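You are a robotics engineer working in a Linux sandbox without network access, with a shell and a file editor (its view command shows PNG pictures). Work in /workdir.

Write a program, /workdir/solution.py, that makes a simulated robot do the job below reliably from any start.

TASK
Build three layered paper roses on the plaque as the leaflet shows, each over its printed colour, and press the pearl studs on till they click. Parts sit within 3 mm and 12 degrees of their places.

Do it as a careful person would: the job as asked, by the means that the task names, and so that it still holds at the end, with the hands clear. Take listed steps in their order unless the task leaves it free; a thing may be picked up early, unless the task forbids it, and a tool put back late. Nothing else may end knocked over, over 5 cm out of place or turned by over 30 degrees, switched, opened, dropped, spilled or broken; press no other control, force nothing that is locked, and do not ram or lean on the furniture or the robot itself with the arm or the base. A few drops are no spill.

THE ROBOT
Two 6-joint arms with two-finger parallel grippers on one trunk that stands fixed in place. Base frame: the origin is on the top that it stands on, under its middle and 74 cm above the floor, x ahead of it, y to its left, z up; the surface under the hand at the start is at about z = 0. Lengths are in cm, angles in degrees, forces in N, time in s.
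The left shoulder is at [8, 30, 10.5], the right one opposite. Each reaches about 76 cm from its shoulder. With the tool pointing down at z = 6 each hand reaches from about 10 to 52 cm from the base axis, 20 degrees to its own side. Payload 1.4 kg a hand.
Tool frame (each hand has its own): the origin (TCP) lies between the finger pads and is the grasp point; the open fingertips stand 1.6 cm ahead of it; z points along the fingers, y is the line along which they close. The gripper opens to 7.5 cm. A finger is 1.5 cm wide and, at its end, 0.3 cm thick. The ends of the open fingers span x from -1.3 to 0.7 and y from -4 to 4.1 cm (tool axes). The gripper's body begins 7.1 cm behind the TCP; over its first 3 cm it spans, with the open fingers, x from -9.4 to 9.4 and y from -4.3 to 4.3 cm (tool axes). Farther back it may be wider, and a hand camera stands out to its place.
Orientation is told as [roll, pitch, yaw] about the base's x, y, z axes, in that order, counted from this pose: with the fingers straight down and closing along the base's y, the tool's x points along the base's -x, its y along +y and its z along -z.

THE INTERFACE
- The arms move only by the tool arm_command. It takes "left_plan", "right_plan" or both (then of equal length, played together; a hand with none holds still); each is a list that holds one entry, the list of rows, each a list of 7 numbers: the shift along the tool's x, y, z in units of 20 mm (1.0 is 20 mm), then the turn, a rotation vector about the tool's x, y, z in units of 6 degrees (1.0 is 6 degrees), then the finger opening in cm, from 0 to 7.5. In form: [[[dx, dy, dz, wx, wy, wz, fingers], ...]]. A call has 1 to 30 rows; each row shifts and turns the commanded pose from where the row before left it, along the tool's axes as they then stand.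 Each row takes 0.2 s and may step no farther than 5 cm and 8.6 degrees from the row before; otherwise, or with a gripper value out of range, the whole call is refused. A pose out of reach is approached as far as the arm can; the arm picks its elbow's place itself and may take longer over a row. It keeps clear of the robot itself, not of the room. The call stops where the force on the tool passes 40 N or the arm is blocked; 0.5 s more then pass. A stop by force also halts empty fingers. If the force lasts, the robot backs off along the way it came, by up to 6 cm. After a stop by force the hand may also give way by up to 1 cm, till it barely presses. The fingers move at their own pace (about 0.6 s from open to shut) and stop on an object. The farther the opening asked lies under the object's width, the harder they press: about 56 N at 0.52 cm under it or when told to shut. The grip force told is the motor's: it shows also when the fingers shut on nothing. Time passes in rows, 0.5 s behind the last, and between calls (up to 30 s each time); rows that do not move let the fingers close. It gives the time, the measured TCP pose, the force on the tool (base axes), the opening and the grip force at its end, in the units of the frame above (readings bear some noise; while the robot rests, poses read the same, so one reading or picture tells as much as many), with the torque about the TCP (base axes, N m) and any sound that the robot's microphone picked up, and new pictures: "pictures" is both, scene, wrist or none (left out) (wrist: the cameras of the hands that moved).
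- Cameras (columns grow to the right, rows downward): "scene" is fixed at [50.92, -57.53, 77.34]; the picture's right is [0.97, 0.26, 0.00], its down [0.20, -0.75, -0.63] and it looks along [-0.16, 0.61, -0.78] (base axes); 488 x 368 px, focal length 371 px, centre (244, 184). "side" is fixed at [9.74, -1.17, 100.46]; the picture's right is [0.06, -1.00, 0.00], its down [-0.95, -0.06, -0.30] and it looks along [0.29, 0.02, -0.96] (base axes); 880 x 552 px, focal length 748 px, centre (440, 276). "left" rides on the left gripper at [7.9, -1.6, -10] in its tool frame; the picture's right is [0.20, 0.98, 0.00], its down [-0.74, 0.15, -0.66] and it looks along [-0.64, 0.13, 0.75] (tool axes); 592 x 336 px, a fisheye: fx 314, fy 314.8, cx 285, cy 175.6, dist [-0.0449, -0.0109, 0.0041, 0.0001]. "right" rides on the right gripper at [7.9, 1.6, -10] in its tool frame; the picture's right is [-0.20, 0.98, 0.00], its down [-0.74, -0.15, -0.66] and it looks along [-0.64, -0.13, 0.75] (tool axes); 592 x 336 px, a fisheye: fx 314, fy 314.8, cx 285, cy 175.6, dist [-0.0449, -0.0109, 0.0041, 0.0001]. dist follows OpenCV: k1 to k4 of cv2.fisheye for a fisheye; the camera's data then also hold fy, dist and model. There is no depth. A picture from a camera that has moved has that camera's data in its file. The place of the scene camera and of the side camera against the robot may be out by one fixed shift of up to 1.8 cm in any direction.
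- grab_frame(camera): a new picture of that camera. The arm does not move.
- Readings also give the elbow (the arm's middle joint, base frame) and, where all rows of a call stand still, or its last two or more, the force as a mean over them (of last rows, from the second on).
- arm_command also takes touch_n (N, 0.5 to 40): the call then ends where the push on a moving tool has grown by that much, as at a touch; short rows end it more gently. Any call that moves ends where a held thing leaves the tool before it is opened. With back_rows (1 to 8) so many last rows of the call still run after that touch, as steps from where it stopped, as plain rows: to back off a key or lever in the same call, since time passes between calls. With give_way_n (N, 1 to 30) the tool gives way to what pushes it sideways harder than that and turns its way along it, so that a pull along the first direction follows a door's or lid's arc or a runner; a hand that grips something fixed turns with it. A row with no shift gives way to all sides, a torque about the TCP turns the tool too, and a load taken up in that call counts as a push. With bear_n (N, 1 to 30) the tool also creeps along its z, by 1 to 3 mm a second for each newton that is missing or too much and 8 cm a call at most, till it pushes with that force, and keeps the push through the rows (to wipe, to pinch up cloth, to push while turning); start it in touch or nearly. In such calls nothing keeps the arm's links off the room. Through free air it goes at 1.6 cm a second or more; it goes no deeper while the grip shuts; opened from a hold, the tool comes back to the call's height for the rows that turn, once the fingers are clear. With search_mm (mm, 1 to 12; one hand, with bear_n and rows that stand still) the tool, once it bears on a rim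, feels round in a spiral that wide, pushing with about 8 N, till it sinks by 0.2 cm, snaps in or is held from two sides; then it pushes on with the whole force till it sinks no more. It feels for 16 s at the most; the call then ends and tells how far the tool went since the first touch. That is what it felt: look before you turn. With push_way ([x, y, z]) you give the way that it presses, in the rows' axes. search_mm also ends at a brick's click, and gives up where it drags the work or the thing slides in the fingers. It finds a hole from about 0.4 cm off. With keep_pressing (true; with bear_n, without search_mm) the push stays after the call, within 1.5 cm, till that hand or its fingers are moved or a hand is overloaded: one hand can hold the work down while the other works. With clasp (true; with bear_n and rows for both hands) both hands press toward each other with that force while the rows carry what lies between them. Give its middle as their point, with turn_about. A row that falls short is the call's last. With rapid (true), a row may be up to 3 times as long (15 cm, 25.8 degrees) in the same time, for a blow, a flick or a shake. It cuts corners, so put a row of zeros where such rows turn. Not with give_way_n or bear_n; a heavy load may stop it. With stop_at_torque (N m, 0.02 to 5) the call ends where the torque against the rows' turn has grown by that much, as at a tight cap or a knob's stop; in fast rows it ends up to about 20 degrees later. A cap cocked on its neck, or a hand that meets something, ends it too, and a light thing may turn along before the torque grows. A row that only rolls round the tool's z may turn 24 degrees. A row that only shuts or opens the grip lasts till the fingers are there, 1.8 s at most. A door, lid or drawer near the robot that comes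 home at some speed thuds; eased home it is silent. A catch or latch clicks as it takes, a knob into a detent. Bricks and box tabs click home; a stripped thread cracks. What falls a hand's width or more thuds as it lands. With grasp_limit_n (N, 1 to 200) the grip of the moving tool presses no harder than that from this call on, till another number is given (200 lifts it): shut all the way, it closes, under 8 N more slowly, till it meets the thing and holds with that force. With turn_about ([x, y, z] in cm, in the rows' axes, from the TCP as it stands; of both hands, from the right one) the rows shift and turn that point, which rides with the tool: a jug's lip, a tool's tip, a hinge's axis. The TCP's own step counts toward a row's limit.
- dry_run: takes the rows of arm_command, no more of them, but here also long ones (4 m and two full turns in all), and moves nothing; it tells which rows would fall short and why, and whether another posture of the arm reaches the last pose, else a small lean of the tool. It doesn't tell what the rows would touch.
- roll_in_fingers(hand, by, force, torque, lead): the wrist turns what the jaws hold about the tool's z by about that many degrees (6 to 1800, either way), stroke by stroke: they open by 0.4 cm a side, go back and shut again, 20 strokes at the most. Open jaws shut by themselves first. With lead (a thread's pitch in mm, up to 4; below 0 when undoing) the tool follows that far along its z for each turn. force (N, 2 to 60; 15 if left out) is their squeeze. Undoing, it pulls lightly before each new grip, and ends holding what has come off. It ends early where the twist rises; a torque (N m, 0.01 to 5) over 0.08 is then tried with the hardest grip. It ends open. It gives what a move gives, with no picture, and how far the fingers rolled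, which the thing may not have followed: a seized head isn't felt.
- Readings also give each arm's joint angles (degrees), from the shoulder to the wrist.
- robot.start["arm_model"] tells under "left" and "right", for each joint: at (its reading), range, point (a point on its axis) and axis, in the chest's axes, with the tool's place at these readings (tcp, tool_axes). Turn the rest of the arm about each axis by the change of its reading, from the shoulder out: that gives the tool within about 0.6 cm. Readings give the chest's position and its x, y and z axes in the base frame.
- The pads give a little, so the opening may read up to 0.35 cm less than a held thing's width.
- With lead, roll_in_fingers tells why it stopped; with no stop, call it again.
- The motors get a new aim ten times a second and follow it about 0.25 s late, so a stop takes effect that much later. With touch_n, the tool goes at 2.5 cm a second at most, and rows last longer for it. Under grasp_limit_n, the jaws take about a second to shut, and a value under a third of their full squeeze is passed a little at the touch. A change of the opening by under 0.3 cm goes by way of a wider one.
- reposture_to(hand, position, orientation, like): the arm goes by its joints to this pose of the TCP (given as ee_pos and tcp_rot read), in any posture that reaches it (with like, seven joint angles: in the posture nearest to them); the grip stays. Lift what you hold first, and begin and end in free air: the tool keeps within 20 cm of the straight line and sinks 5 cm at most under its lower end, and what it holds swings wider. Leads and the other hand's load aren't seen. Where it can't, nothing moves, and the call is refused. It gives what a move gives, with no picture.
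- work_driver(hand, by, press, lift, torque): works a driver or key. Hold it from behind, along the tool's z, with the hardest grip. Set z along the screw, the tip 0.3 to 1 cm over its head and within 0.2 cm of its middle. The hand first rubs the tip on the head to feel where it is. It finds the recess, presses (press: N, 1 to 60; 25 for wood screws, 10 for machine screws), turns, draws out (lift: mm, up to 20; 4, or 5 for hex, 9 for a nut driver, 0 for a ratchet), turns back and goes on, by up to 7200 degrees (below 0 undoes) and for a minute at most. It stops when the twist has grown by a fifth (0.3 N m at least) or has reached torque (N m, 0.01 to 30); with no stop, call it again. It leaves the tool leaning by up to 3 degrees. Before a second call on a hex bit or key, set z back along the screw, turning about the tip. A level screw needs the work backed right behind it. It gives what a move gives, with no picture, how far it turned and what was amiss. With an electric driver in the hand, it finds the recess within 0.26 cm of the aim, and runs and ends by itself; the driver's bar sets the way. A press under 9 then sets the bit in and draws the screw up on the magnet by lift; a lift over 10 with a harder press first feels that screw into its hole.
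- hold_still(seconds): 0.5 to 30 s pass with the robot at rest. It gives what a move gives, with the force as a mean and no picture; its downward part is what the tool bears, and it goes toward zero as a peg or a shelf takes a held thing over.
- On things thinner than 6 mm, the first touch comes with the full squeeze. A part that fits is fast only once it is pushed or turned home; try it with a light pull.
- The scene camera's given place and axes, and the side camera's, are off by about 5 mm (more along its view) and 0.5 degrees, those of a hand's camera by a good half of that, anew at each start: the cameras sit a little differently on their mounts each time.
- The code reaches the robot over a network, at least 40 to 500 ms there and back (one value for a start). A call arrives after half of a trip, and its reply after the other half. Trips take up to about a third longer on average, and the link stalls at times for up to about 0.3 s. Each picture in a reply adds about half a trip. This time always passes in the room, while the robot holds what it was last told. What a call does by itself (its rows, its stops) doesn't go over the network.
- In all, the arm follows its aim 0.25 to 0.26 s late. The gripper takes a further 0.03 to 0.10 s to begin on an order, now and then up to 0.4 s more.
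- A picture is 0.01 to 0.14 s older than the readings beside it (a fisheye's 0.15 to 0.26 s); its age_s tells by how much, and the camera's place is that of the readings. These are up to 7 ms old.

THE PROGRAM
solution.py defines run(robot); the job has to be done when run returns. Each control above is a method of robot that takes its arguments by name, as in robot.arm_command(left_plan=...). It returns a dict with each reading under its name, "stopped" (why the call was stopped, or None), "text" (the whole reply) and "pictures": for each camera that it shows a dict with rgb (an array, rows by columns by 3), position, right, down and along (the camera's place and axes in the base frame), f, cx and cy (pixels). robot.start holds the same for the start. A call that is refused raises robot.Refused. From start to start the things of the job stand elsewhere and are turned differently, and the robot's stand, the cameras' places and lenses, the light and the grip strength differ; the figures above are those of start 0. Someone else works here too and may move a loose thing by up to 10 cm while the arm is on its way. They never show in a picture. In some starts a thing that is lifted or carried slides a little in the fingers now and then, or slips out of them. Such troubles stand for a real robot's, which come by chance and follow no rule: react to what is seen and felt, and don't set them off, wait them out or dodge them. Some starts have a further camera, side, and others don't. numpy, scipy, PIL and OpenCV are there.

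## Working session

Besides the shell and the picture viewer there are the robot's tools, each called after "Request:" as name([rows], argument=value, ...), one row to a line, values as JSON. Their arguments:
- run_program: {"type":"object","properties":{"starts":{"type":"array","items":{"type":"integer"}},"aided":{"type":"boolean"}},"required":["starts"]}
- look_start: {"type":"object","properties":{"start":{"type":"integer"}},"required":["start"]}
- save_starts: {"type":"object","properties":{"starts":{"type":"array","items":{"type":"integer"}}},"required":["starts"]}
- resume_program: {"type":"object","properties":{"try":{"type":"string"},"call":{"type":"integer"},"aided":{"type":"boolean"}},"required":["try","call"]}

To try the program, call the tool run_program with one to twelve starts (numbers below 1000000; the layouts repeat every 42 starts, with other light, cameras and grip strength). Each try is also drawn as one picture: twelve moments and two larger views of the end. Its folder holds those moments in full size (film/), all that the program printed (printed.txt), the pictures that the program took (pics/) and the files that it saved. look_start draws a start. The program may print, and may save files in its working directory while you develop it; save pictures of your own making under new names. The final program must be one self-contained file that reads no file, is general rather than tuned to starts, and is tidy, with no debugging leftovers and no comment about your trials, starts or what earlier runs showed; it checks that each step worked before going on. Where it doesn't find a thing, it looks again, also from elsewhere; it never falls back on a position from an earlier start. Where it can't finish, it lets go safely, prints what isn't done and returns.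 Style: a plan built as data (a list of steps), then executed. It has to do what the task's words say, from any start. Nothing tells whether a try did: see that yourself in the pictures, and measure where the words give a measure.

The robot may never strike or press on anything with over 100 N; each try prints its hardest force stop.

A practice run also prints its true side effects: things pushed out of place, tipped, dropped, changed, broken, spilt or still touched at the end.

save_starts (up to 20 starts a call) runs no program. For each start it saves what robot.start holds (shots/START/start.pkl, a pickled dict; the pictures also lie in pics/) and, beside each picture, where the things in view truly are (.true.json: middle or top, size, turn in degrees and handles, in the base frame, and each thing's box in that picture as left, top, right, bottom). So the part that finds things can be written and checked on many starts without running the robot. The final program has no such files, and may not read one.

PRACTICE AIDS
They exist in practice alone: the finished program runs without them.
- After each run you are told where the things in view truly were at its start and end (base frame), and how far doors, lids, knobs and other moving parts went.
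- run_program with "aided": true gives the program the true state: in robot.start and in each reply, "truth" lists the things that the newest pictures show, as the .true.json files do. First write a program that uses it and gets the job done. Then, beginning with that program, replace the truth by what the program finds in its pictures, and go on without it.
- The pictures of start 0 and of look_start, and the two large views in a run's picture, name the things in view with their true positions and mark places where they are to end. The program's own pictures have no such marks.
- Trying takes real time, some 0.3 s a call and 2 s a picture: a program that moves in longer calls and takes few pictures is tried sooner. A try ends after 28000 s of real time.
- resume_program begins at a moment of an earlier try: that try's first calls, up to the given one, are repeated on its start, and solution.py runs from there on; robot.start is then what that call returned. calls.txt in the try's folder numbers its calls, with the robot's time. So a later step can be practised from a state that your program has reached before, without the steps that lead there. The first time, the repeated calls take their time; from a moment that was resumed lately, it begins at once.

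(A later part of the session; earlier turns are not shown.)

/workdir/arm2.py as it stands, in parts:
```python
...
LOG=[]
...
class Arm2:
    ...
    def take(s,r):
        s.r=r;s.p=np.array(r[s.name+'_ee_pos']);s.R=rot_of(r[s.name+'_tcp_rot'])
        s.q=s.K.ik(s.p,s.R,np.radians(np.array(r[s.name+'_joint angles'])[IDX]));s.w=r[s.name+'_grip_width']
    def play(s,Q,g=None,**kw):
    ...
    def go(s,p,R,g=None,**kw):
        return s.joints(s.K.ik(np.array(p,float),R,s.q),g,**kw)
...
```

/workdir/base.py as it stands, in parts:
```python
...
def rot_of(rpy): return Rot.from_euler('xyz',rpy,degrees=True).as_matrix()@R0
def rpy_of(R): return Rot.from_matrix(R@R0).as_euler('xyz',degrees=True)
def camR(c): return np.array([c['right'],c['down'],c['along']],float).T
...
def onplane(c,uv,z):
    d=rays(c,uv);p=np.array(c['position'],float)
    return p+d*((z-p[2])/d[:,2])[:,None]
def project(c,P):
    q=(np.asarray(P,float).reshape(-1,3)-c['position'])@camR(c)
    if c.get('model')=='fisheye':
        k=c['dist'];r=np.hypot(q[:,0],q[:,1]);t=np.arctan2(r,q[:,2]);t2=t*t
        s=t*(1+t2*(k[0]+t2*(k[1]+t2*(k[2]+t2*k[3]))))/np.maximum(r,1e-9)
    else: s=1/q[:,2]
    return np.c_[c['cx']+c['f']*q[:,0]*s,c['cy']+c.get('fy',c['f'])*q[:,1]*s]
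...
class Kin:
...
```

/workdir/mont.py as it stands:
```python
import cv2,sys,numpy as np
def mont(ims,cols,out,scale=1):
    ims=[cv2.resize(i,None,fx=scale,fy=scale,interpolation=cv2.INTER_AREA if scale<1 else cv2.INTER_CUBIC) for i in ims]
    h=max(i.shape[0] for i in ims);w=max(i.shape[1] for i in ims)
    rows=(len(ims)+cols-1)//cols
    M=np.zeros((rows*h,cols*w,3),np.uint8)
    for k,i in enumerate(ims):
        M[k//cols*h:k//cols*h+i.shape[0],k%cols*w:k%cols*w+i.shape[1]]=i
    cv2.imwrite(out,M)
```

View /workdir/tmp/a.png

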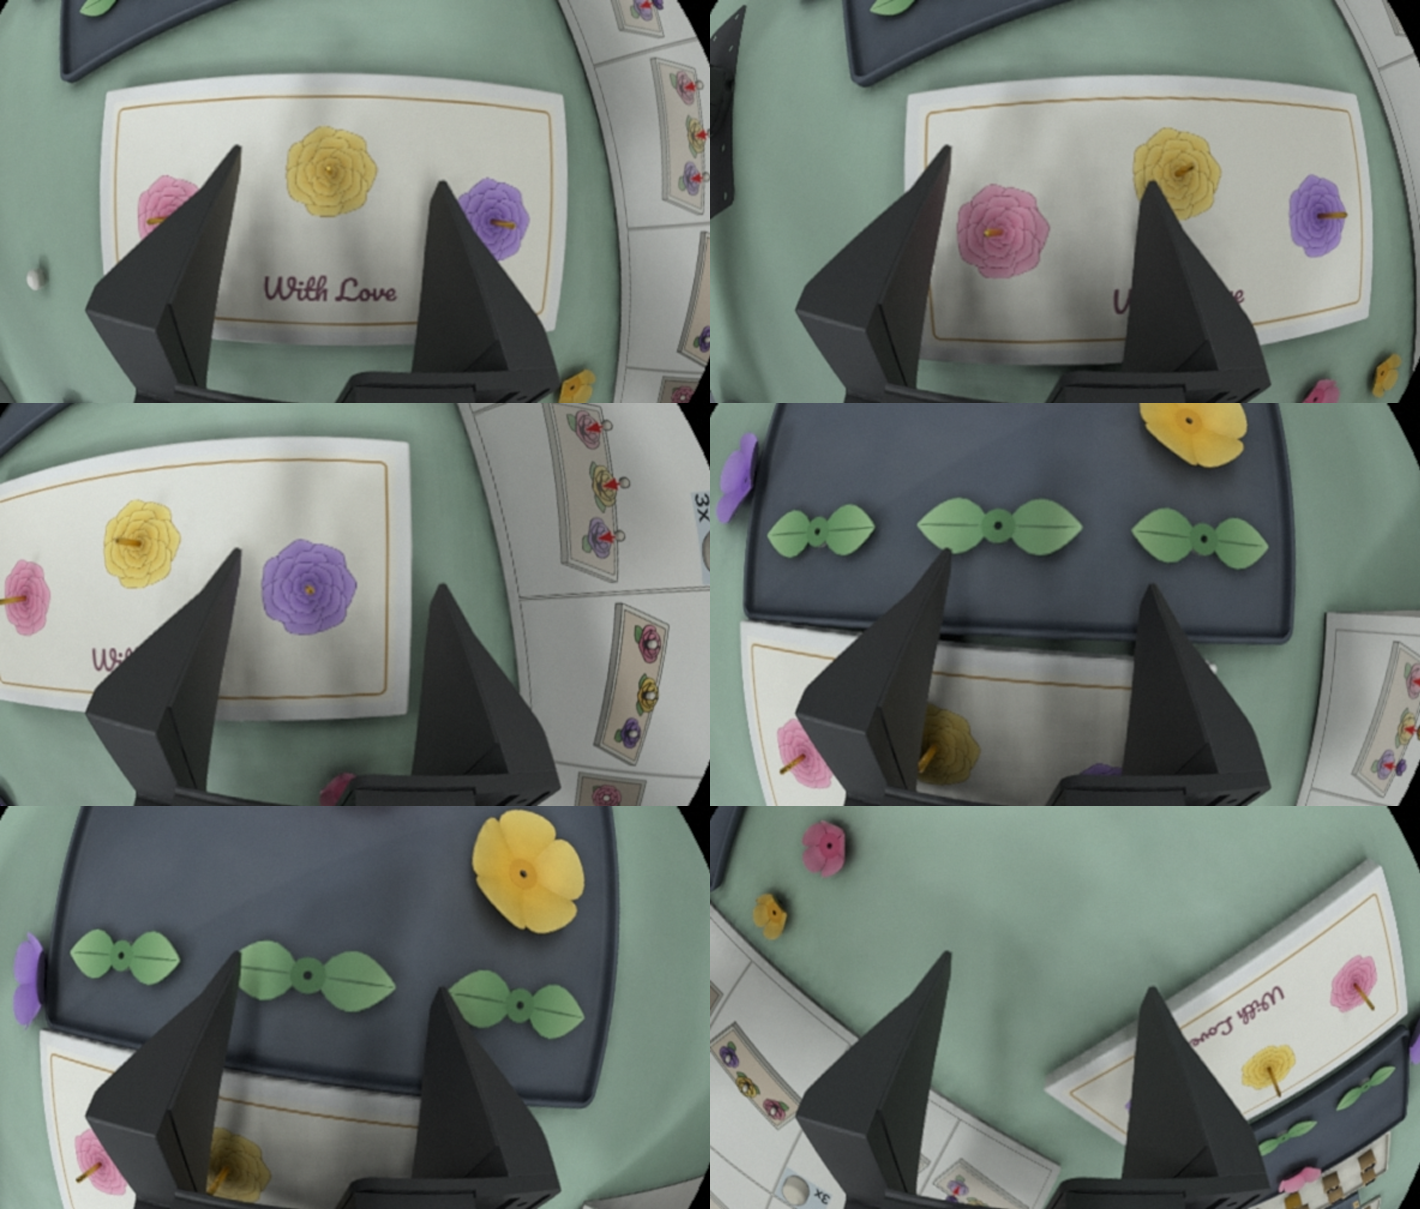

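```bash
cd /workdir && python3 -c "import matplotlib" ; cat >> mont.py <<'E'
def scatter(series,title='',w=420,h=300,xl=None,yl=None,line=False):
    im=np.full((h,w,3),255,np.uint8)
    X=np.concatenate([s[0] for s in series]);Y=np.concatenate([s[1] for s in series])
    xl=xl or (X.min(),X.max());yl=yl or (Y.min(),Y.max())
    f=lambda x,y:(int(30+(x-xl[0])/(xl[1]-xl[0])*(w-40)),int(h-20-(y-yl[0])/(yl[1]-yl[0])*(h-35)))
    for lim,ax in((xl,0),(yl,1)):
        r=lim[1]-lim[0];st=10**np.floor(np.log10(r/4));st*=1 if r/st<11 else 2 if r/st<22 else 5
        for v in np.arange(np.ceil(lim[0]/st),lim[1]/st+1e-9)*st:
            a,b=(f(v,yl[0]),f(v,yl[1])) if ax==0 else (f(xl[0],v),f(xl[1],v))
            cv2.line(im,a,b,(120,)*3 if abs(v)<1e-9 else (220,)*3)
            cv2.putText(im,'%g'%round(v,4),(a[0]-8,h-6) if ax==0 else (0,a[1]+3),0,.33,(0,0,0))
    C=[(255,0,0),(0,0,255),(0,150,0),(0,150,200),(200,0,200),(0,0,0),(200,200,0)]
    for k,s in enumerate(series):
        P=[f(x,y) for x,y in zip(*s[:2]) if np.isfinite(x+y)]
        for p in P: cv2.circle(im,p,2,C[k%7],-1)
        if line: cv2.polylines(im,[np.array(P)],False,C[k%7])
    cv2.putText(im,title,(40,12),0,.45,(0,0,0));return im
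E
cat > e4.py <<'E'
def run(robot):
    L=Arm2(robot,'left')
    rng=np.random.default_rng(0)
    for p,R in [([36,25,11],rot_of([0,0,20])),([48,32,9],rot_of([0,-10,-70]))]:
        L.go(p,R);q0=L.q.copy()
        for k in range(150):
            sg=np.where(rng.uniform(-1,1,6)*.01>L.q-q0,1,-1)
            amp=np.where(sg>0,L.up,-L.dn)+sg*np.radians(rng.uniform(-.4,1.,6))*[.6,1,1,1,1,1]
            hold=[1,2,4][k%3]
            mid=L.q+(L.up-L.dn)/4
            L.play([L.q+amp]*hold+[mid])
    pickle.dump((LOG,robot.start),open('log.pkl','wb'))
E
cat base.py arm2.py e4.py > solution.py
```

```text
Traceback (most recent call last):
  File "<string>", line 1, in <module>
    import matplotlib
ModuleNotFoundError: No module named 'matplotlib'
```

Request:
run_program(starts=[0], aided=true)

```text
start 0: the program ran to its end; ended at 452 s after 302 calls; force stops 0; side effects: none; picture: runs/007_start0/film.png
truly, at the start (base frame, cm): rose plaque middle [37.6, 10.8, 2.0], turned -14.0 degrees; paper leaf pair middle [28.2, 27.6, 0.8], turned 4.0 degrees; large pink petal layer middle [37.7, 39.2, 1.2], turned -80.0 degrees; medium pink petal layer middle [49.9, -27.3, 1.2], turned -95.0 degrees; small pink petal layer middle [43.6, -2.5, 0.6], turned 124.0 degrees; paper leaf pair middle [37.5, 28.3, 0.8], turned 4.0 degrees; large yellow petal layer middle [46.0, 35.0, 1.2], turned 167.0 degrees; medium yellow petal layer middle [40.7, -22.7, 1.2], turned -125.0 degrees; small yellow petal layer middle [50.2, -4.2, 0.6], turned 95.0 degrees; paper leaf pair middle [46.9, 28.9, 0.8], turned 4.0 degrees; large purple petal layer middle [20.2, 35.1, 1.0], turned 148.0 degrees; medium purple petal layer middle [14.8, -0.6, 0.8], turned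 -128.0 degrees; small purple petal layer middle [57.9, -23.3, 0.6], turned 126.0 degrees; pearl stud middle [17.2, 11.0, 0.7], turned 103.0 degrees; pearl stud middle [40.4, -33.4, 0.7], turned 51.0 degrees; pearl stud middle [44.3, -34.3, 0.7], turned 125.0 degrees
truly, at the end (base frame, cm): rose plaque middle [37.6, 10.8, 2.0], turned -14.0 degrees; paper leaf pair middle [28.2, 27.6, 0.8], turned 4.0 degrees; large pink petal layer middle [37.7, 39.2, 1.2], turned -80.0 degrees; medium pink petal layer middle [49.9, -27.3, 1.2], turned -95.0 degrees; small pink petal layer middle [43.6, -2.5, 0.6], turned 124.0 degrees; paper leaf pair middle [37.5, 28.3, 0.8], turned 4.0 degrees; large yellow petal layer middle [46.0, 35.0, 1.2], turned 167.0 degrees; medium yellow petal layer middle [40.7, -22.7, 1.2], turned -125.0 degrees; small yellow petal layer middle [50.2, -4.2, 0.6], turned 95.0 degrees; paper leaf pair middle [46.9, 28.9, 0.8], turned 4.0 degrees; large purple petal layer middle [20.2, 35.1, 1.0], turned 148.0 degrees; medium purple petal layer middle [14.8, -0.6, 0.8], turned -128.0 degrees; small purple petal layer middle [57.9, -23.3, 0.6], turned 126.0 degrees; pearl stud middle [17.2, 11.0, 0.7], turned 103.0 degrees; pearl stud middle [40.4, -33.4, 0.7], turned 51.0 degrees; pearl stud middle [44.3, -34.3, 0.7], turned 125.0 degrees
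```

```bash
cd /workdir; d=$(ls -d runs/* | tail -1); python3 -c "
from mont import *
import pickle
LOG,st=pickle.load(open('$d/log.pkl','rb'))
L=[l for l in LOG if 'Q' in l and len(l['Q'])<=5]
ims=[]
for part in (L[:150],L[-150:]):
  for j in range(6):
    S=[]
    for n in (2,3,5):
        M=[l for l in part if len(l['Q'])==n]
        S.append((np.degrees([l['Q'][0][j]-l['q0'][j] for l in M]),np.degrees([l['q'][j]-l['q0'][j] for l in M])))
    ims.append(scatter(S,'j%d'%(j+1),w=480))
mont(ims,3,'tmp/a.png')
"
```

```text
(no output)
```

View /workdir/tmp/a.png

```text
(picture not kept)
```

```bash
cd /workdir && cat > e5.py <<'E'
def run(robot):
    L=Arm2(robot,'left')
    L.go([36,25,10],rot_of([0,0,20]))
    for j in range(5):
        L.play([L.q]*2)
        r=robot.reposture_to(hand='left',position=list(map(float,L.p)),orientation=list(map(float,rpy_of(L.R))))
        L.cp,L.cR,L.qc=L.p.copy(),L.R.copy(),L.q.copy();L.take(r)
        q0=L.qc.copy();e=np.eye(6)[j]*np.radians(.5 if j==0 else 1)
        LOG.append(dict(mark=j))
        for a in list(np.arange(0,3.1,.2))+list(np.arange(1,-2.6,-.2))+[3]*4+[-2.5]*4+[2]*3+[2.5]*3+[-1.5]*3+[-2]*3:
            L.play([q0+e*a])
    pickle.dump((LOG,robot.start),open('log.pkl','wb'))
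E
cat base.py arm2.py e5.py > solution.py
```

```text
(no output)
```

Request:
run_program(starts=[0], aided=true)

```text
start 0: the program ran to its end; ended at 285 s after 281 calls; force stops 0; side effects: none; picture: runs/008_start0/film.png
truly, at the start (base frame, cm): rose plaque middle [37.6, 10.8, 2.0], turned -14.0 degrees; paper leaf pair middle [28.2, 27.6, 0.8], turned 4.0 degrees; large pink petal layer middle [37.7, 39.2, 1.2], turned -80.0 degrees; medium pink petal layer middle [49.9, -27.3, 1.2], turned -95.0 degrees; small pink petal layer middle [43.6, -2.5, 0.6], turned 124.0 degrees; paper leaf pair middle [37.5, 28.3, 0.8], turned 4.0 degrees; large yellow petal layer middle [46.0, 35.0, 1.2], turned 167.0 degrees; medium yellow petal layer middle [40.7, -22.7, 1.2], turned -125.0 degrees; small yellow petal layer middle [50.2, -4.2, 0.6], turned 95.0 degrees; paper leaf pair middle [46.9, 28.9, 0.8], turned 4.0 degrees; large purple petal layer middle [20.2, 35.1, 1.0], turned 148.0 degrees; medium purple petal layer middle [14.8, -0.6, 0.8], turned -128.0 degrees; small purple petal layer middle [57.9, -23.3, 0.6], turned 126.0 degrees; pearl stud middle [17.2, 11.0, 0.7], turned 103.0 degrees; pearl stud middle [40.4, -33.4, 0.7], turned 51.0 degrees; pearl stud middle [44.3, -34.3, 0.7], turned 125.0 degrees
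truly, at the end (base frame, cm): rose plaque middle [37.6, 10.8, 2.0], turned -14.0 degrees; paper leaf pair middle [28.2, 27.6, 0.8], turned 4.0 degrees; large pink petal layer middle [37.7, 39.2, 1.2], turned -80.0 degrees; medium pink petal layer middle [49.9, -27.3, 1.2], turned -95.0 degrees; small pink petal layer middle [43.6, -2.5, 0.6], turned 124.0 degrees; paper leaf pair middle [37.5, 28.3, 0.8], turned 4.0 degrees; large yellow petal layer middle [46.0, 35.0, 1.2], turned 167.0 degrees; medium yellow petal layer middle [40.7, -22.7, 1.2], turned -125.0 degrees; small yellow petal layer middle [50.2, -4.2, 0.6], turned 95.0 degrees; paper leaf pair middle [46.9, 28.9, 0.8], turned 4.0 degrees; large purple petal layer middle [20.2, 35.1, 1.0], turned 148.0 degrees; medium purple petal layer middle [14.8, -0.6, 0.8], turned -128.0 degrees; small purple petal layer middle [57.9, -23.3, 0.6], turned 126.0 degrees; pearl stud middle [17.2, 11.0, 0.7], turned 103.0 degrees; pearl stud middle [40.4, -33.4, 0.7], turned 51.0 degrees; pearl stud middle [44.3, -34.3, 0.7], turned 125.0 degrees
```

```bash
cd /workdir; d=$(ls -d runs/* | tail -1); python3 -c "
from mont import *
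from base import *
LOG,st=pickle.load(open('$d/log.pkl','rb'))
K=Kin(st['arm_model']['left'])
ims=[]
M=[i for i,l in enumerate(LOG) if 'mark' in l]
for j,i in enumerate(M):
    L=LOG[i+1:i+55];q0=L[0]['Q'][0];t=np.arange(len(L))
    q=np.degrees([l['q']-q0 for l in L]);c=np.degrees([l['Q'][0]-q0 for l in L])
    ims.append(scatter([(t,q[:,k]) for k in range(5)]+[(t,c[:,j])],'j%d'%(j+1),w=600,h=330,line=True))
mont(ims,2,'tmp/a.png')
"
```

```text
(no output)
```

View /workdir/tmp/a.png

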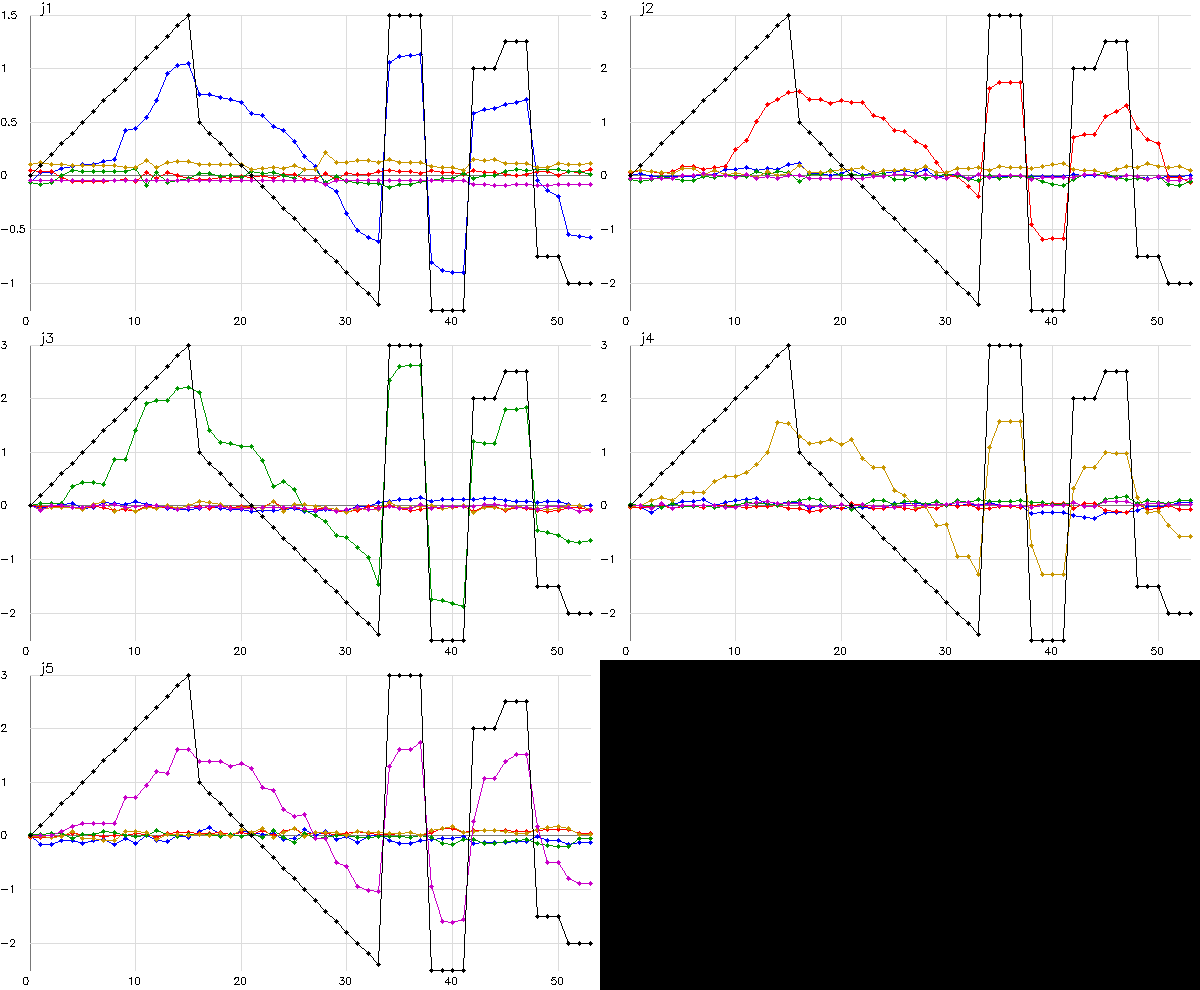

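```bash
cd /workdir && cat > off.py <<'E'
from base import *
from mont import *
import json,glob
from scipy.optimize import least_squares
from scipy import ndimage as ndi
np.set_printoptions(precision=3,suppress=True,linewidth=200)
def load(f):
    c=json.load(open(f[:-4]+'.json'));c={k:(np.array(v) if isinstance(v,list) else v) for k,v in c.items()}
    c['rgb']=cv2.imread(f)[...,::-1].copy();return c
def posed(c,x):
    R=Rot.from_rotvec(x[3:6]).as_matrix();d=dict(c);d.update(position=np.array(x[:3]),right=R[:,0],down=R[:,1],along=R[:,2]);return d
def rel(c,o,yaw):
    Z=Rot.from_euler('z',yaw,degrees=True).as_matrix()
    return np.r_[Z.T@(c['position']-o),Rot.from_matrix(Z.T@camR(c)).as_rotvec()]
def rect(c,x0,x1,y0,y1,z,ppc):
    X,Y=np.meshgrid(np.arange(x0,x1,1/ppc),np.arange(y1,y0,-1/ppc))
    uv=project(c,np.c_[X.ravel(),Y.ravel(),np.full(X.size,z)]).astype(np.float32).reshape(*X.shape,2)
    return cv2.remap(c['rgb'],uv,None,cv2.INTER_CUBIC)
E
cat > a1.py <<'E'
from off import *
D='runs/006_start0/pics/'
C=[load(D+f) for f in ('002_left.png','005_left.png','007_left.png')]
pts=[[((107,93),(-12.5,6.5)),((564,94),(12.5,6.5)),((556,329),(12.5,-6.5)),((331,171),(0,1.5))],
[((197,94),(-12.5,6.5)),((646,94),(12.5,6.5)),((659,317),(12.5,-6.5)),((207,358),(-12.5,-6.5))],
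[((409,40),(12.5,6.5)),((407,311),(12.5,-6.5)),((142,141),(0,1.5)),((309,184),(7.9,-1))]]
out=[];XS=[]
for c,P in zip(C,pts):
    uv=np.array([p[0] for p in P])/1.2;X=np.array([[*p[1],0] for p in P])
    x=least_squares(lambda x:(project(posed(c,x),X)-uv).ravel(),rel(c,[37.6,10.8,1.4],-14)).x
    t=np.linspace(-.96,.96,40)
    E=np.r_[[(12.5*a,6.5,0) for a in t],[(12.5*a,-6.5,0) for a in t],[(12.5,6.5*a,0) for a in t],[(-12.5,6.5*a,0) for a in t]]
    N=np.repeat([(0,1,0),(0,-1,0),(1,0,0),(-1,0,0)],40,0)
    g=c['rgb'][...,0].astype(float)
    for it in range(4):
        d=posed(c,x);s=np.arange(-.4,.41,.02)
        U=project(d,(E[:,None]+N[:,None]*s[None,:,None]).reshape(-1,3))
        pr=ndi.map_coordinates(g,U[:,::-1].T,order=3).reshape(len(E),-1)
        gr=-np.gradient(pr,axis=1);k=gr.argmax(1);ok=(pr.min(1)>70)&(gr.max(1)>3)
        T=U.reshape(len(E),-1,2)[np.arange(len(E)),k][ok]
        r=least_squares(lambda x:((onplane(posed(c,x),T,0)-E[ok])*N[ok]).sum(1),x,loss='cauchy',f_scale=.02);x=r.x
    print(x,ok.sum(),np.median(abs(r.fun)),rel(c,[37.6,10.8,1.4],-14));XS.append(x)
    out.append(rect(posed(c,x),-13,13,-7,7,0,50).astype(float))
W=[cv2.erode((o.max(2)>90).astype(np.uint8),np.ones((15,15)))[...,None]*np.exp(-((np.arange(1300)-650-x[0]*50)/200)**2)[None,:,None] for o,x in zip(out,XS)]
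M=sum(o*w for o,w in zip(out,W))/(sum(W)+1e-12)
cv2.imwrite('tmp/plaque.png',M[...,::-1])
E
python3 a1.py
```

```text
[ 0.349  0.909 17.058  3.09   0.016  0.019] 123 0.0006807150053536049 [-0.293  0.556 17.42   3.095  0.041  0.073]
[-4.483 -0.21  16.051 -3.1    0.066  0.107] 107 0.01513601739083903 [-5.85  -0.469 16.52  -3.1    0.03   0.047]
[ 7.187  0.205 16.366  3.027 -0.015  0.198] 77 0.0007836515305186253 [ 5.77   0.253 16.68   3.019  0.024  0.252][ WARN:0@1.616] global loadsave.cpp:1063 imwrite_ Unsupported depth image for selected encoder is fallbacked to CV_8U.
```

View /workdir/tmp/plaque.png

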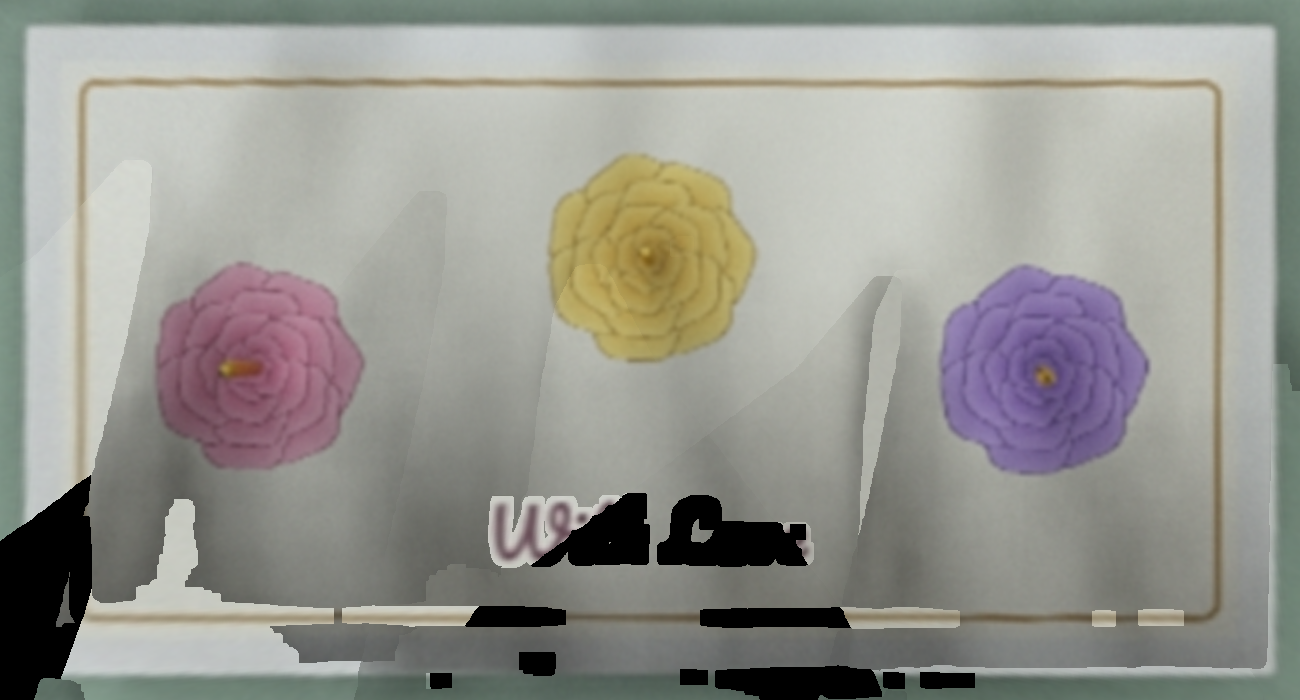

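```bash
cd /workdir && python3 -c "
from mont import *
D='runs/004_start0/pics/'
I=lambda n:cv2.imread(D+n+'.png')
up=lambda im,s:cv2.resize(im,None,fx=s,fy=s,interpolation=cv2.INTER_CUBIC)
g=lambda im:(255*(im/255.)**.6).astype(np.uint8)
a=cv2.imread('shots/7/pics/000_scene.png')[20:132,110:307]
b=cv2.imread('shots/6/pics/000_side.png')[10:178,180:476]
mont([g(I('053_right')),g(I('044_right')),g(I('050_right')),g(I('037_right')),g(up(a,3)),g(up(b,2))],2,'tmp/a.png',1.1)
"
```

```text
(no output)
```

View /workdir/tmp/a.png

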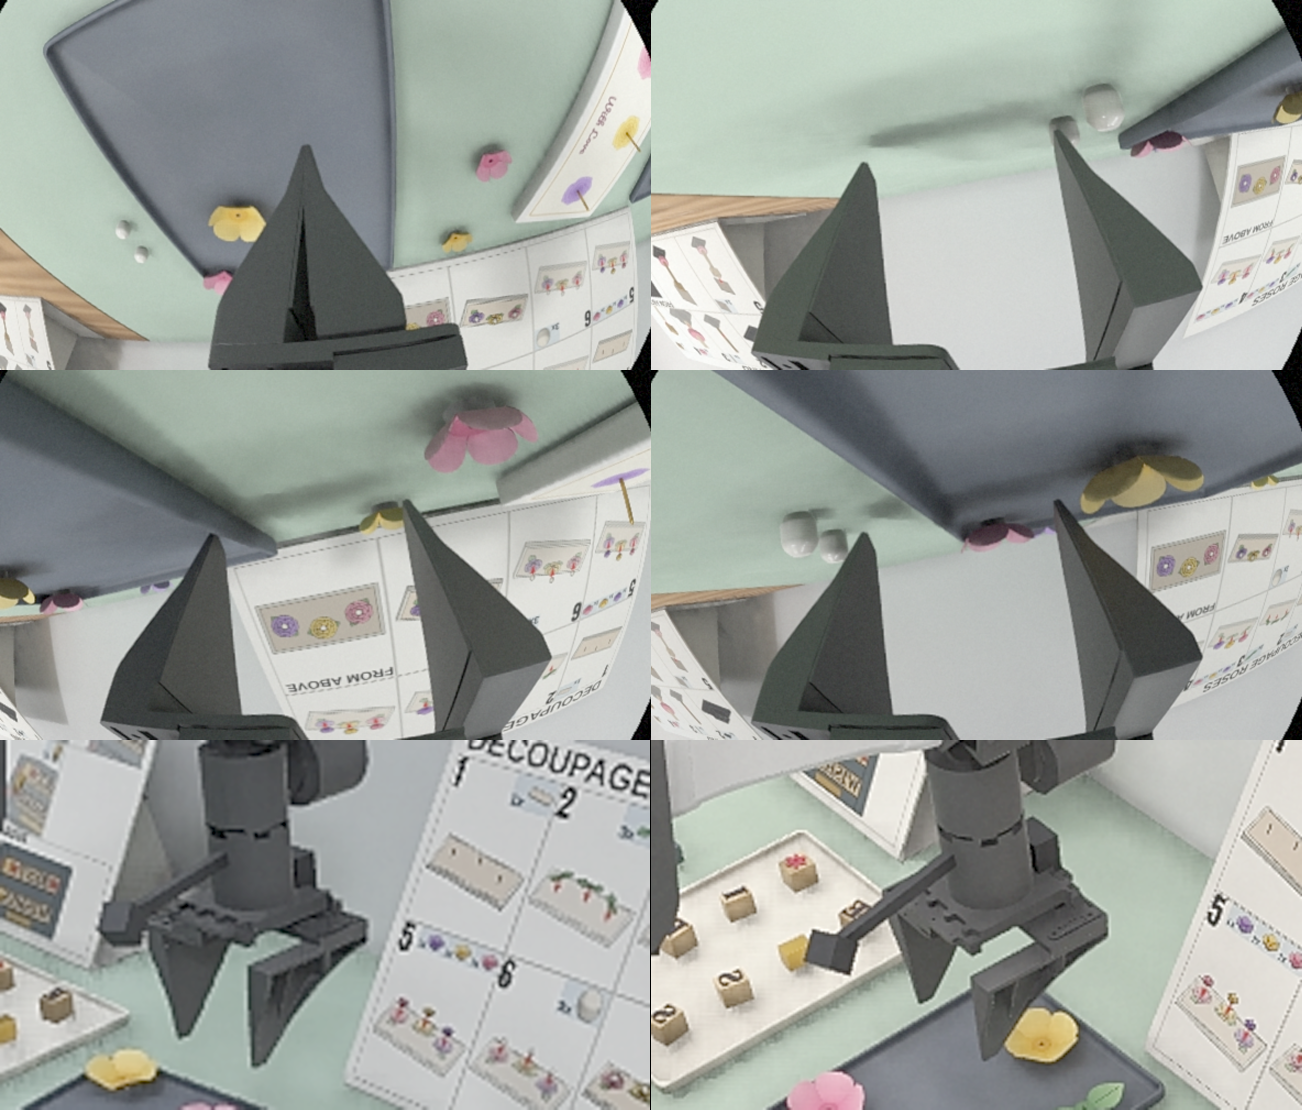

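```bash
cd /workdir && mkdir -p src && cat > src/a_geom.py <<'E'
"""Builds three layered paper roses on the pins of a plaque and presses the pearl studs on.

Lengths are in cm and angles in radians. A pose is a 4 x 4 matrix.
"""
import cv2
import numpy as np
from scipy import ndimage
from scipy.optimize import least_squares
from scipy.spatial.transform import Rotation

DEG = np.pi / 180
X, Y, Z = np.eye(3)
TOOL_DOWN = np.diag([-1.0, 1.0, -1.0])
norm = np.linalg.norm


# ---------------------------------------------------------------- poses and cameras

def turn(vector):
    return cv2.Rodrigues(np.asarray(vector, float))[0]


def turn_vector(rotation):
    return Rotation.from_matrix(rotation[:3, :3]).as_rotvec()


def pose(rotation=None, at=(0, 0, 0)):
    result = np.eye(4)
    if rotation is not None:
        result[:3, :3] = rotation[:3, :3]
    result[:3, 3] = at
    return result


def inverse(frame):
    return pose(frame.T, -frame[:3, :3].T @ frame[:3, 3])


def carry(frame, points):
    return np.asarray(points, float) @ frame[:3, :3].T + frame[:3, 3]


def nudged(frame, step):
    """The frame shifted and turned along its own axes."""
    return frame @ pose(turn(step[3:6]), step[:3])


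def offset(frame, other):
    """The step that nudges frame onto other."""
    between = inverse(frame) @ other
    return np.r_[between[:3, 3], turn_vector(between)]


def raised(frame, height):
    return pose(at=Z * height) @ frame


def heading(frame):
    return np.arctan2(frame[1, 0] - frame[0, 1], frame[0, 0] + frame[1, 1])


def lean(frame):
    return np.arccos(np.clip(frame[2, 2], -1, 1))


def wrap(angle, period=2 * np.pi):
    return (angle + period / 2) % period - period / 2


def unit(vectors):
    return vectors / np.maximum(norm(vectors, axis=-1, keepdims=True), 1e-9)


class Lens:
    """Maps between pixels and directions in a camera's own frame."""

    def __init__(self, data):
        self.focal = np.array([data["f"], data.get("fy", data["f"])])
        self.centre = np.array([data["cx"], data["cy"]])
        self.bend = np.r_[np.asarray(data["dist"])[::-1], 1] if data.get("model") == "fisheye" else None
        self.size = np.array(data["rgb"].shape[1::-1])

    def pixels(self, points):
        points = np.asarray(points, float)
        if self.bend is None:
            scale = 1 / np.maximum(points[..., 2], 1e-6)
        else:
            radius = np.maximum(norm(points[..., :2], axis=-1), 1e-9)
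            angle = np.arctan2(radius, points[..., 2])
            scale = angle * np.polyval(self.bend, angle ** 2) / radius
        return self.centre + self.focal * points[..., :2] * scale[..., None]

    def rays(self, pixels):
        flat = (np.asarray(pixels, float) - self.centre) / self.focal
        radius = norm(flat, axis=-1, keepdims=True)
        angle = np.arctan(radius)
        if self.bend is not None:
            for _ in range(8):
                angle = radius / np.polyval(self.bend, angle ** 2)
        return np.concatenate([unit(flat) * np.sin(angle), np.cos(angle)], axis=-1)


def camera_pose(data):
    axes = Rotation.from_matrix(np.array([data["right"], data["down"], data["along"]]).T)
    return pose(axes.as_matrix(), data["position"])


# ---------------------------------------------------------------- arm geometry

class Linkage:
    """One arm's geometry. Its joints are: swing, shoulder, elbow, wrist pitch, wrist roll, spin."""

    def __init__(self, model, chest):
        used = [0, 1, 3, 4, 5, 6]
        points, axes = np.array(model["point"])[used] + chest, unit(np.array(model["axis"])[used])
        self.base = points[0, :2]
        self.side = np.sign(self.base[1])
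        self.signs = np.array([-self.side, 1, 1, 1, self.side, self.side])
        self.limits = np.sort(self.from_reading(np.array(model["range"]).T), axis=0)
        joints = self.from_reading(model["at"])
        self.shoulder = np.array([norm(points[1, :2] - self.base), 0, points[1, 2]])
        self.upper, self.fore = norm(points[2] - points[1]), norm(points[3] - points[2])
        self.crook = np.arccos((points[3, 2] - points[2, 2]) / self.fore) - joints[1] - joints[2]
        wrist = points[4] + axes[4] * ((points[5] - points[4]) @ axes[4])
        self.neck = norm(wrist - points[3])
        self.wrist = np.array(model["tool_axes"]) @ (wrist - model["tcp"] - chest)

    def from_reading(self, degrees):
        return (np.asarray(degrees)[..., [0, 1, 3, 4, 5, 6]] - [0, 0, 0, 0, 90, 0]) * self.signs * DEG

    def chain(self, joints):
        """The places of shoulder, elbow and wrist pitch joint, the wrist's frame and the tool's."""
        swing, shoulder, elbow, pitch, roll, spin = joints
        plane = pose(turn(Z * swing), [*self.base, 0])
        middle = self.shoulder + turn(Y * shoulder) @ Z * self.upper
        end = middle + turn(Y * (shoulder + elbow + self.crook)) @ Z * self.fore
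        pitched = turn(Y * (shoulder + elbow + pitch - np.pi))
        wrist = plane @ pose(pitched, end - pitched @ Z * self.neck)
        tool = wrist @ pose(turn(X * roll) @ turn(Z * spin) @ TOOL_DOWN) @ pose(at=-self.wrist)
        return carry(plane, [self.shoulder, middle, end]), wrist, tool

    def tool(self, joints):
        return self.chain(joints)[2]

    def jacobian(self, joints):
        """The tool's shift and turn, in base axes, for each joint's turn."""
        places, wrist, tool = self.chain(joints)
        axes = np.array([Z, *[wrist[:3, 1]] * 3, wrist[:3, 0], -tool[:3, 2]])
        points = np.array([[*self.base, 0], *places, wrist[:3, 3], wrist[:3, 3]])
        return np.r_[np.cross(axes, tool[:3, 3] - points).T, axes.T]

    def solve(self, tool):
        """The joints for a tool pose, limits aside, or None where the arm is too short."""
        wrist = carry(tool, self.wrist) - [*self.base, 0]
        swing = np.arctan2(wrist[1], wrist[0])
        rest = turn(-Z * swing) @ tool[:3, :3] @ TOOL_DOWN
        pitched = np.arctan2(rest[0, 2], rest[2, 2])
        roll, spin = -np.arcsin(np.clip(rest[1, 2], -1, 1)), np.arctan2(rest[1, 0], rest[1, 1])
        out = norm(wrist[:2]) + self.neck * np.sin(pitched) - self.shoulder[0]
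        up = wrist[2] + self.neck * np.cos(pitched) - self.shoulder[2]
        cosine = (out ** 2 + up ** 2 - self.upper ** 2 - self.fore ** 2) / (2 * self.upper * self.fore)
        if abs(cosine) > 1:
            return None
        bent = np.arccos(cosine)
        shoulder = np.arctan2(out, up) - np.arctan2(self.fore * np.sin(bent), self.upper + self.fore * cosine)
        elbow = bent - self.crook
        return np.array([swing, shoulder, elbow, pitched + np.pi - shoulder - elbow, roll, spin])

    def room(self, joints):
        """How far the joints are from their nearest limit."""
        return min((joints - self.limits[0]).min(), (self.limits[1] - joints).min())
E
cat > t1.py <<'E'
exec(open('src/a_geom.py').read())
import pickle
np.set_printoptions(precision=3,suppress=True,linewidth=200)
for i in (0,1,2):
  s=pickle.load(open(f'shots/{i}/start.pkl','rb'))
  for n in ('left','right'):
    K=Linkage(s['arm_model'][n],np.array([0,0,10.5]))
    c=s['pictures'][n];T=pose(Rotation.from_euler('xyz',s[n+'_tcp_rot'],degrees=True).as_matrix()@TOOL_DOWN,s[n+'_ee_pos'])
    M=inverse(T)@camera_pose(c)
    print(K.base,K.shoulder,round(K.upper,3),round(K.fore,3),round(K.crook/DEG,3),round(K.neck,3),K.wrist,s['chest position'],M[:3,3],turn_vector(M),c['f'],c['cx'],c['cy'],c['dist'],c['rgb'].shape)
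LOG,s=pickle.load(open('runs/006_start0/log.pkl','rb'))
K=Linkage(s['arm_model']['left'],np.array([0,0,10.5]));E=[]
for l in LOG:
    r=l['r'];T=pose(Rotation.from_euler('xyz',r['left_tcp_rot'],degrees=True).as_matrix()@TOOL_DOWN,r['left_ee_pos'])
    q=K.solve(T);E.append((q-K.from_reading(r['left_joint angles']))/DEG);assert abs(K.tool(q)-T).max()<1e-6
print(np.mean(E,0),np.std(E,0))
print(set((c,p['rgb'].shape,p.get('model')) for i in range(40) for c,p in pickle.load(open(f'shots/{i}/start.pkl','rb'))['pictures'].items()))
E
python3 t1.py
```

```text
[ 6. 30.] [ 2.   0.  10.5] 26.402 25.231 -13.761 7.398 [ -4.406  -0.003 -16.637] [0.01, -0.02, 10.5] [ 7.738 -1.649 -9.992] [-0.601 -0.489  1.303] 314.0 285.0 175.6 [-0.045 -0.011  0.004  0.   ] (336, 592, 3)
[  6. -30.] [ 2.   0.  10.5] 26.4 25.225 -13.775 7.398 [ -4.397   0.001 -16.63 ] [0.01, -0.02, 10.5] [  7.885   1.638 -10.003] [-0.517 -0.633  1.689] 314.0 285.0 175.6 [-0.045 -0.011  0.004  0.   ] (336, 592, 3)
[ 6. 30.] [ 2.   0.  10.5] 26.402 25.225 -13.774 7.406 [ -4.403  -0.007 -16.633] [0.0, -0.0, 10.5] [  7.961  -1.696 -10.018] [-0.6   -0.487  1.303] 314.0 285.0 175.6 [-0.045 -0.011  0.004  0.   ] (336, 592, 3)
[  6. -30.] [ 2.   0.  10.5] 26.407 25.227 -13.749 7.407 [ -4.401  -0.    -16.631] [0.0, -0.0, 10.5] [  7.855   1.622 -10.052] [-0.516 -0.63   1.69 ] 314.0 285.0 175.6 [-0.045 -0.011  0.004  0.   ] (336, 592, 3)
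[ 6. 30.] [ 2.   0.  10.5] 26.404 25.228 -13.755 7.398 [ -4.4     0.005 -16.631] [-0.01, -0.01, 10.51] [ 7.732 -1.606 -9.993] [-0.601 -0.489  1.306] 314.0 285.0 175.6 [-0.045 -0.011  0.004  0.   ] (336, 592, 3)
[  6. -30.] [ 2.   0.  10.5] 26.399 25.227 -13.773 7.406 [ -4.406  -0.008 -16.627] [-0.01, -0.01, 10.51] [  7.898   1.656 -10.019] [-0.516 -0.632  1.691] 314.0 285.0 175.6 [-0.045 -0.011  0.004  0.   ] (336, 592, 3)
[ 0.    -0.008  0.007  0.015 -0.004  0.001] [0.035 0.05  0.065 0.06  0.042 0.042]
{('side', (552, 880, 3), None), ('scene', (368, 488, 3), None), ('right', (336, 592, 3), 'fisheye'), ('left', (336, 592, 3), 'fisheye')}
```

```bash
cd /workdir && cat > xarm.py <<'E'
import pickle
np.set_printoptions(precision=2,suppress=True,linewidth=200,floatmode='fixed',sign=' ')
LOG=[]
class XArm:
    def __init__(s,robot,name):
        s.robot=robot;s.name=name;s.K=Linkage(robot.start['arm_model'][name],np.array([0,0,10.5]));s.take(robot.start)
        s.cmd=s.T.copy();s.qc=s.q.copy();s.grip=7.5
    def take(s,r):
        s.r=r;s.T=pose(Rotation.from_euler('xyz',r[s.name+'_tcp_rot'],degrees=True).as_matrix()@TOOL_DOWN,r[s.name+'_ee_pos'])
        s.q=s.K.solve(s.T);s.w=r[s.name+'_grip_width']
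    def play(s,Q,g=None,**kw):
        s.grip=s.grip if g is None else g
        rows=[]
        for q in Q:
            q=np.clip(q,s.K.limits[0]+.01,s.K.limits[1]-.01);T=s.K.tool(q);o=offset(s.cmd,T)
            rows.append([float(v) for v in [*(o[:3]/2),*(o[3:]/DEG/6),s.grip]]);s.cmd,s.qc=T,q
        for i in range(0,len(rows),30):
            q0=s.q
            r=s.robot.arm_command(**{s.name+'_plan':[rows[i:i+30]]},**(kw if i+30>=len(rows) else {}))
            s.take(r);LOG.append(dict(arm=s.name,q0=q0,Q=np.array(Q[i:i+30]),q=s.q,r=r))
            ex=[l for l in r['text'].split('\n') if not l.startswith(('left_','right_','chest','clock','pictures')) and 'joints allow' not in l]
            if ex: print(ex)
        return r
    def joints(s,q,g=None,**kw):
        n=1
        while True:
            Q=[s.qc+(q-s.qc)*k/n for k in range(n+1)];F=[s.K.tool(x) for x in Q]
            O=np.array([offset(a,b) for a,b in zip(F,F[1:])]);m=max(norm(O[:,:3],axis=1).max()/4,norm(O[:,3:],axis=1).max()/.14)
            if m<=1:break
            n=int(np.ceil(n*m))
        return s.play(Q[1:]+[q]*2,g,**kw)
    def look(s,tag):
        r=s.robot.grab_frame(camera=s.name);LOG.append(dict(arm=s.name,q=s.q,qc=s.qc,T=s.T,w=s.w,look=r,r=s.r,tag=tag));return r['pictures'][s.name]
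E
cat > e6.py <<'E'
def run(robot):
    A=[XArm(robot,'left'),XArm(robot,'right')]
    rng=np.random.default_rng(int(robot.start['pictures']['scene']['position'][2]*100))
    for a in A:
        s=a.K.side
        a.joints(np.array([0,5,70,85,0,0])*DEG)
    for a in A:
        s=a.K.side
        for k,sw in enumerate((-38,0,36,72,108)):
            a.joints(np.array([sw*s,5,70,85,-35*s,90*s])*DEG,[7.5,5,2.5,0,0][k]);a.look('survey')
        a.joints(np.array([20*s,0,80,85,0,0])*DEG)
    pl=[t for l in LOG if 'look' in l for t in l['look']['truth'] if 'plaque' in t['name']][0]
    P=pose(turn(Z*pl['yaw']*DEG),[*pl['centre'][:2],0])
    for a in A:
        n=0
        for _ in range(300):
            p=carry(P,[rng.uniform(-8,8),rng.uniform(-1,2),rng.uniform(8.5,10)])
            d=p[:2]-a.K.base;sw=np.arctan2(d[1],d[0])
            T=pose(turn(Z*sw)@turn(Y*rng.uniform(-15,3)*DEG)@turn(X*rng.uniform(-8,8)*DEG)@turn(Z*rng.uniform(-95,95)*DEG)@TOOL_DOWN,p)
            q=a.K.solve(T)
            if q is None or a.K.room(q)<.05 or q[2]<.3 or norm(p[:2])<20 or p[0]>42: continue
            if n==0: a.joints(q-[0,.15,0,0,0,0])
            a.joints(q,[7.5,4,1.4][n%3]);a.look('plaque');n+=1
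            if n%2==0:
                for k in range(2):
                    a.joints(a.q+rng.choice([-1,1],6)*DEG*[1,2,1.5,2,1.7,1.7]);a.play([a.q]);a.look('near')
            if n==6:break
        a.joints(a.q-[0,.15,0,0,0,0]);a.joints(np.array([20*a.K.side,0,80,85,0,0])*DEG)
    pickle.dump((LOG,robot.start),open('log.pkl','wb'))
E
cat src/a_geom.py xarm.py e6.py > solution.py
```

```text
(no output)
```

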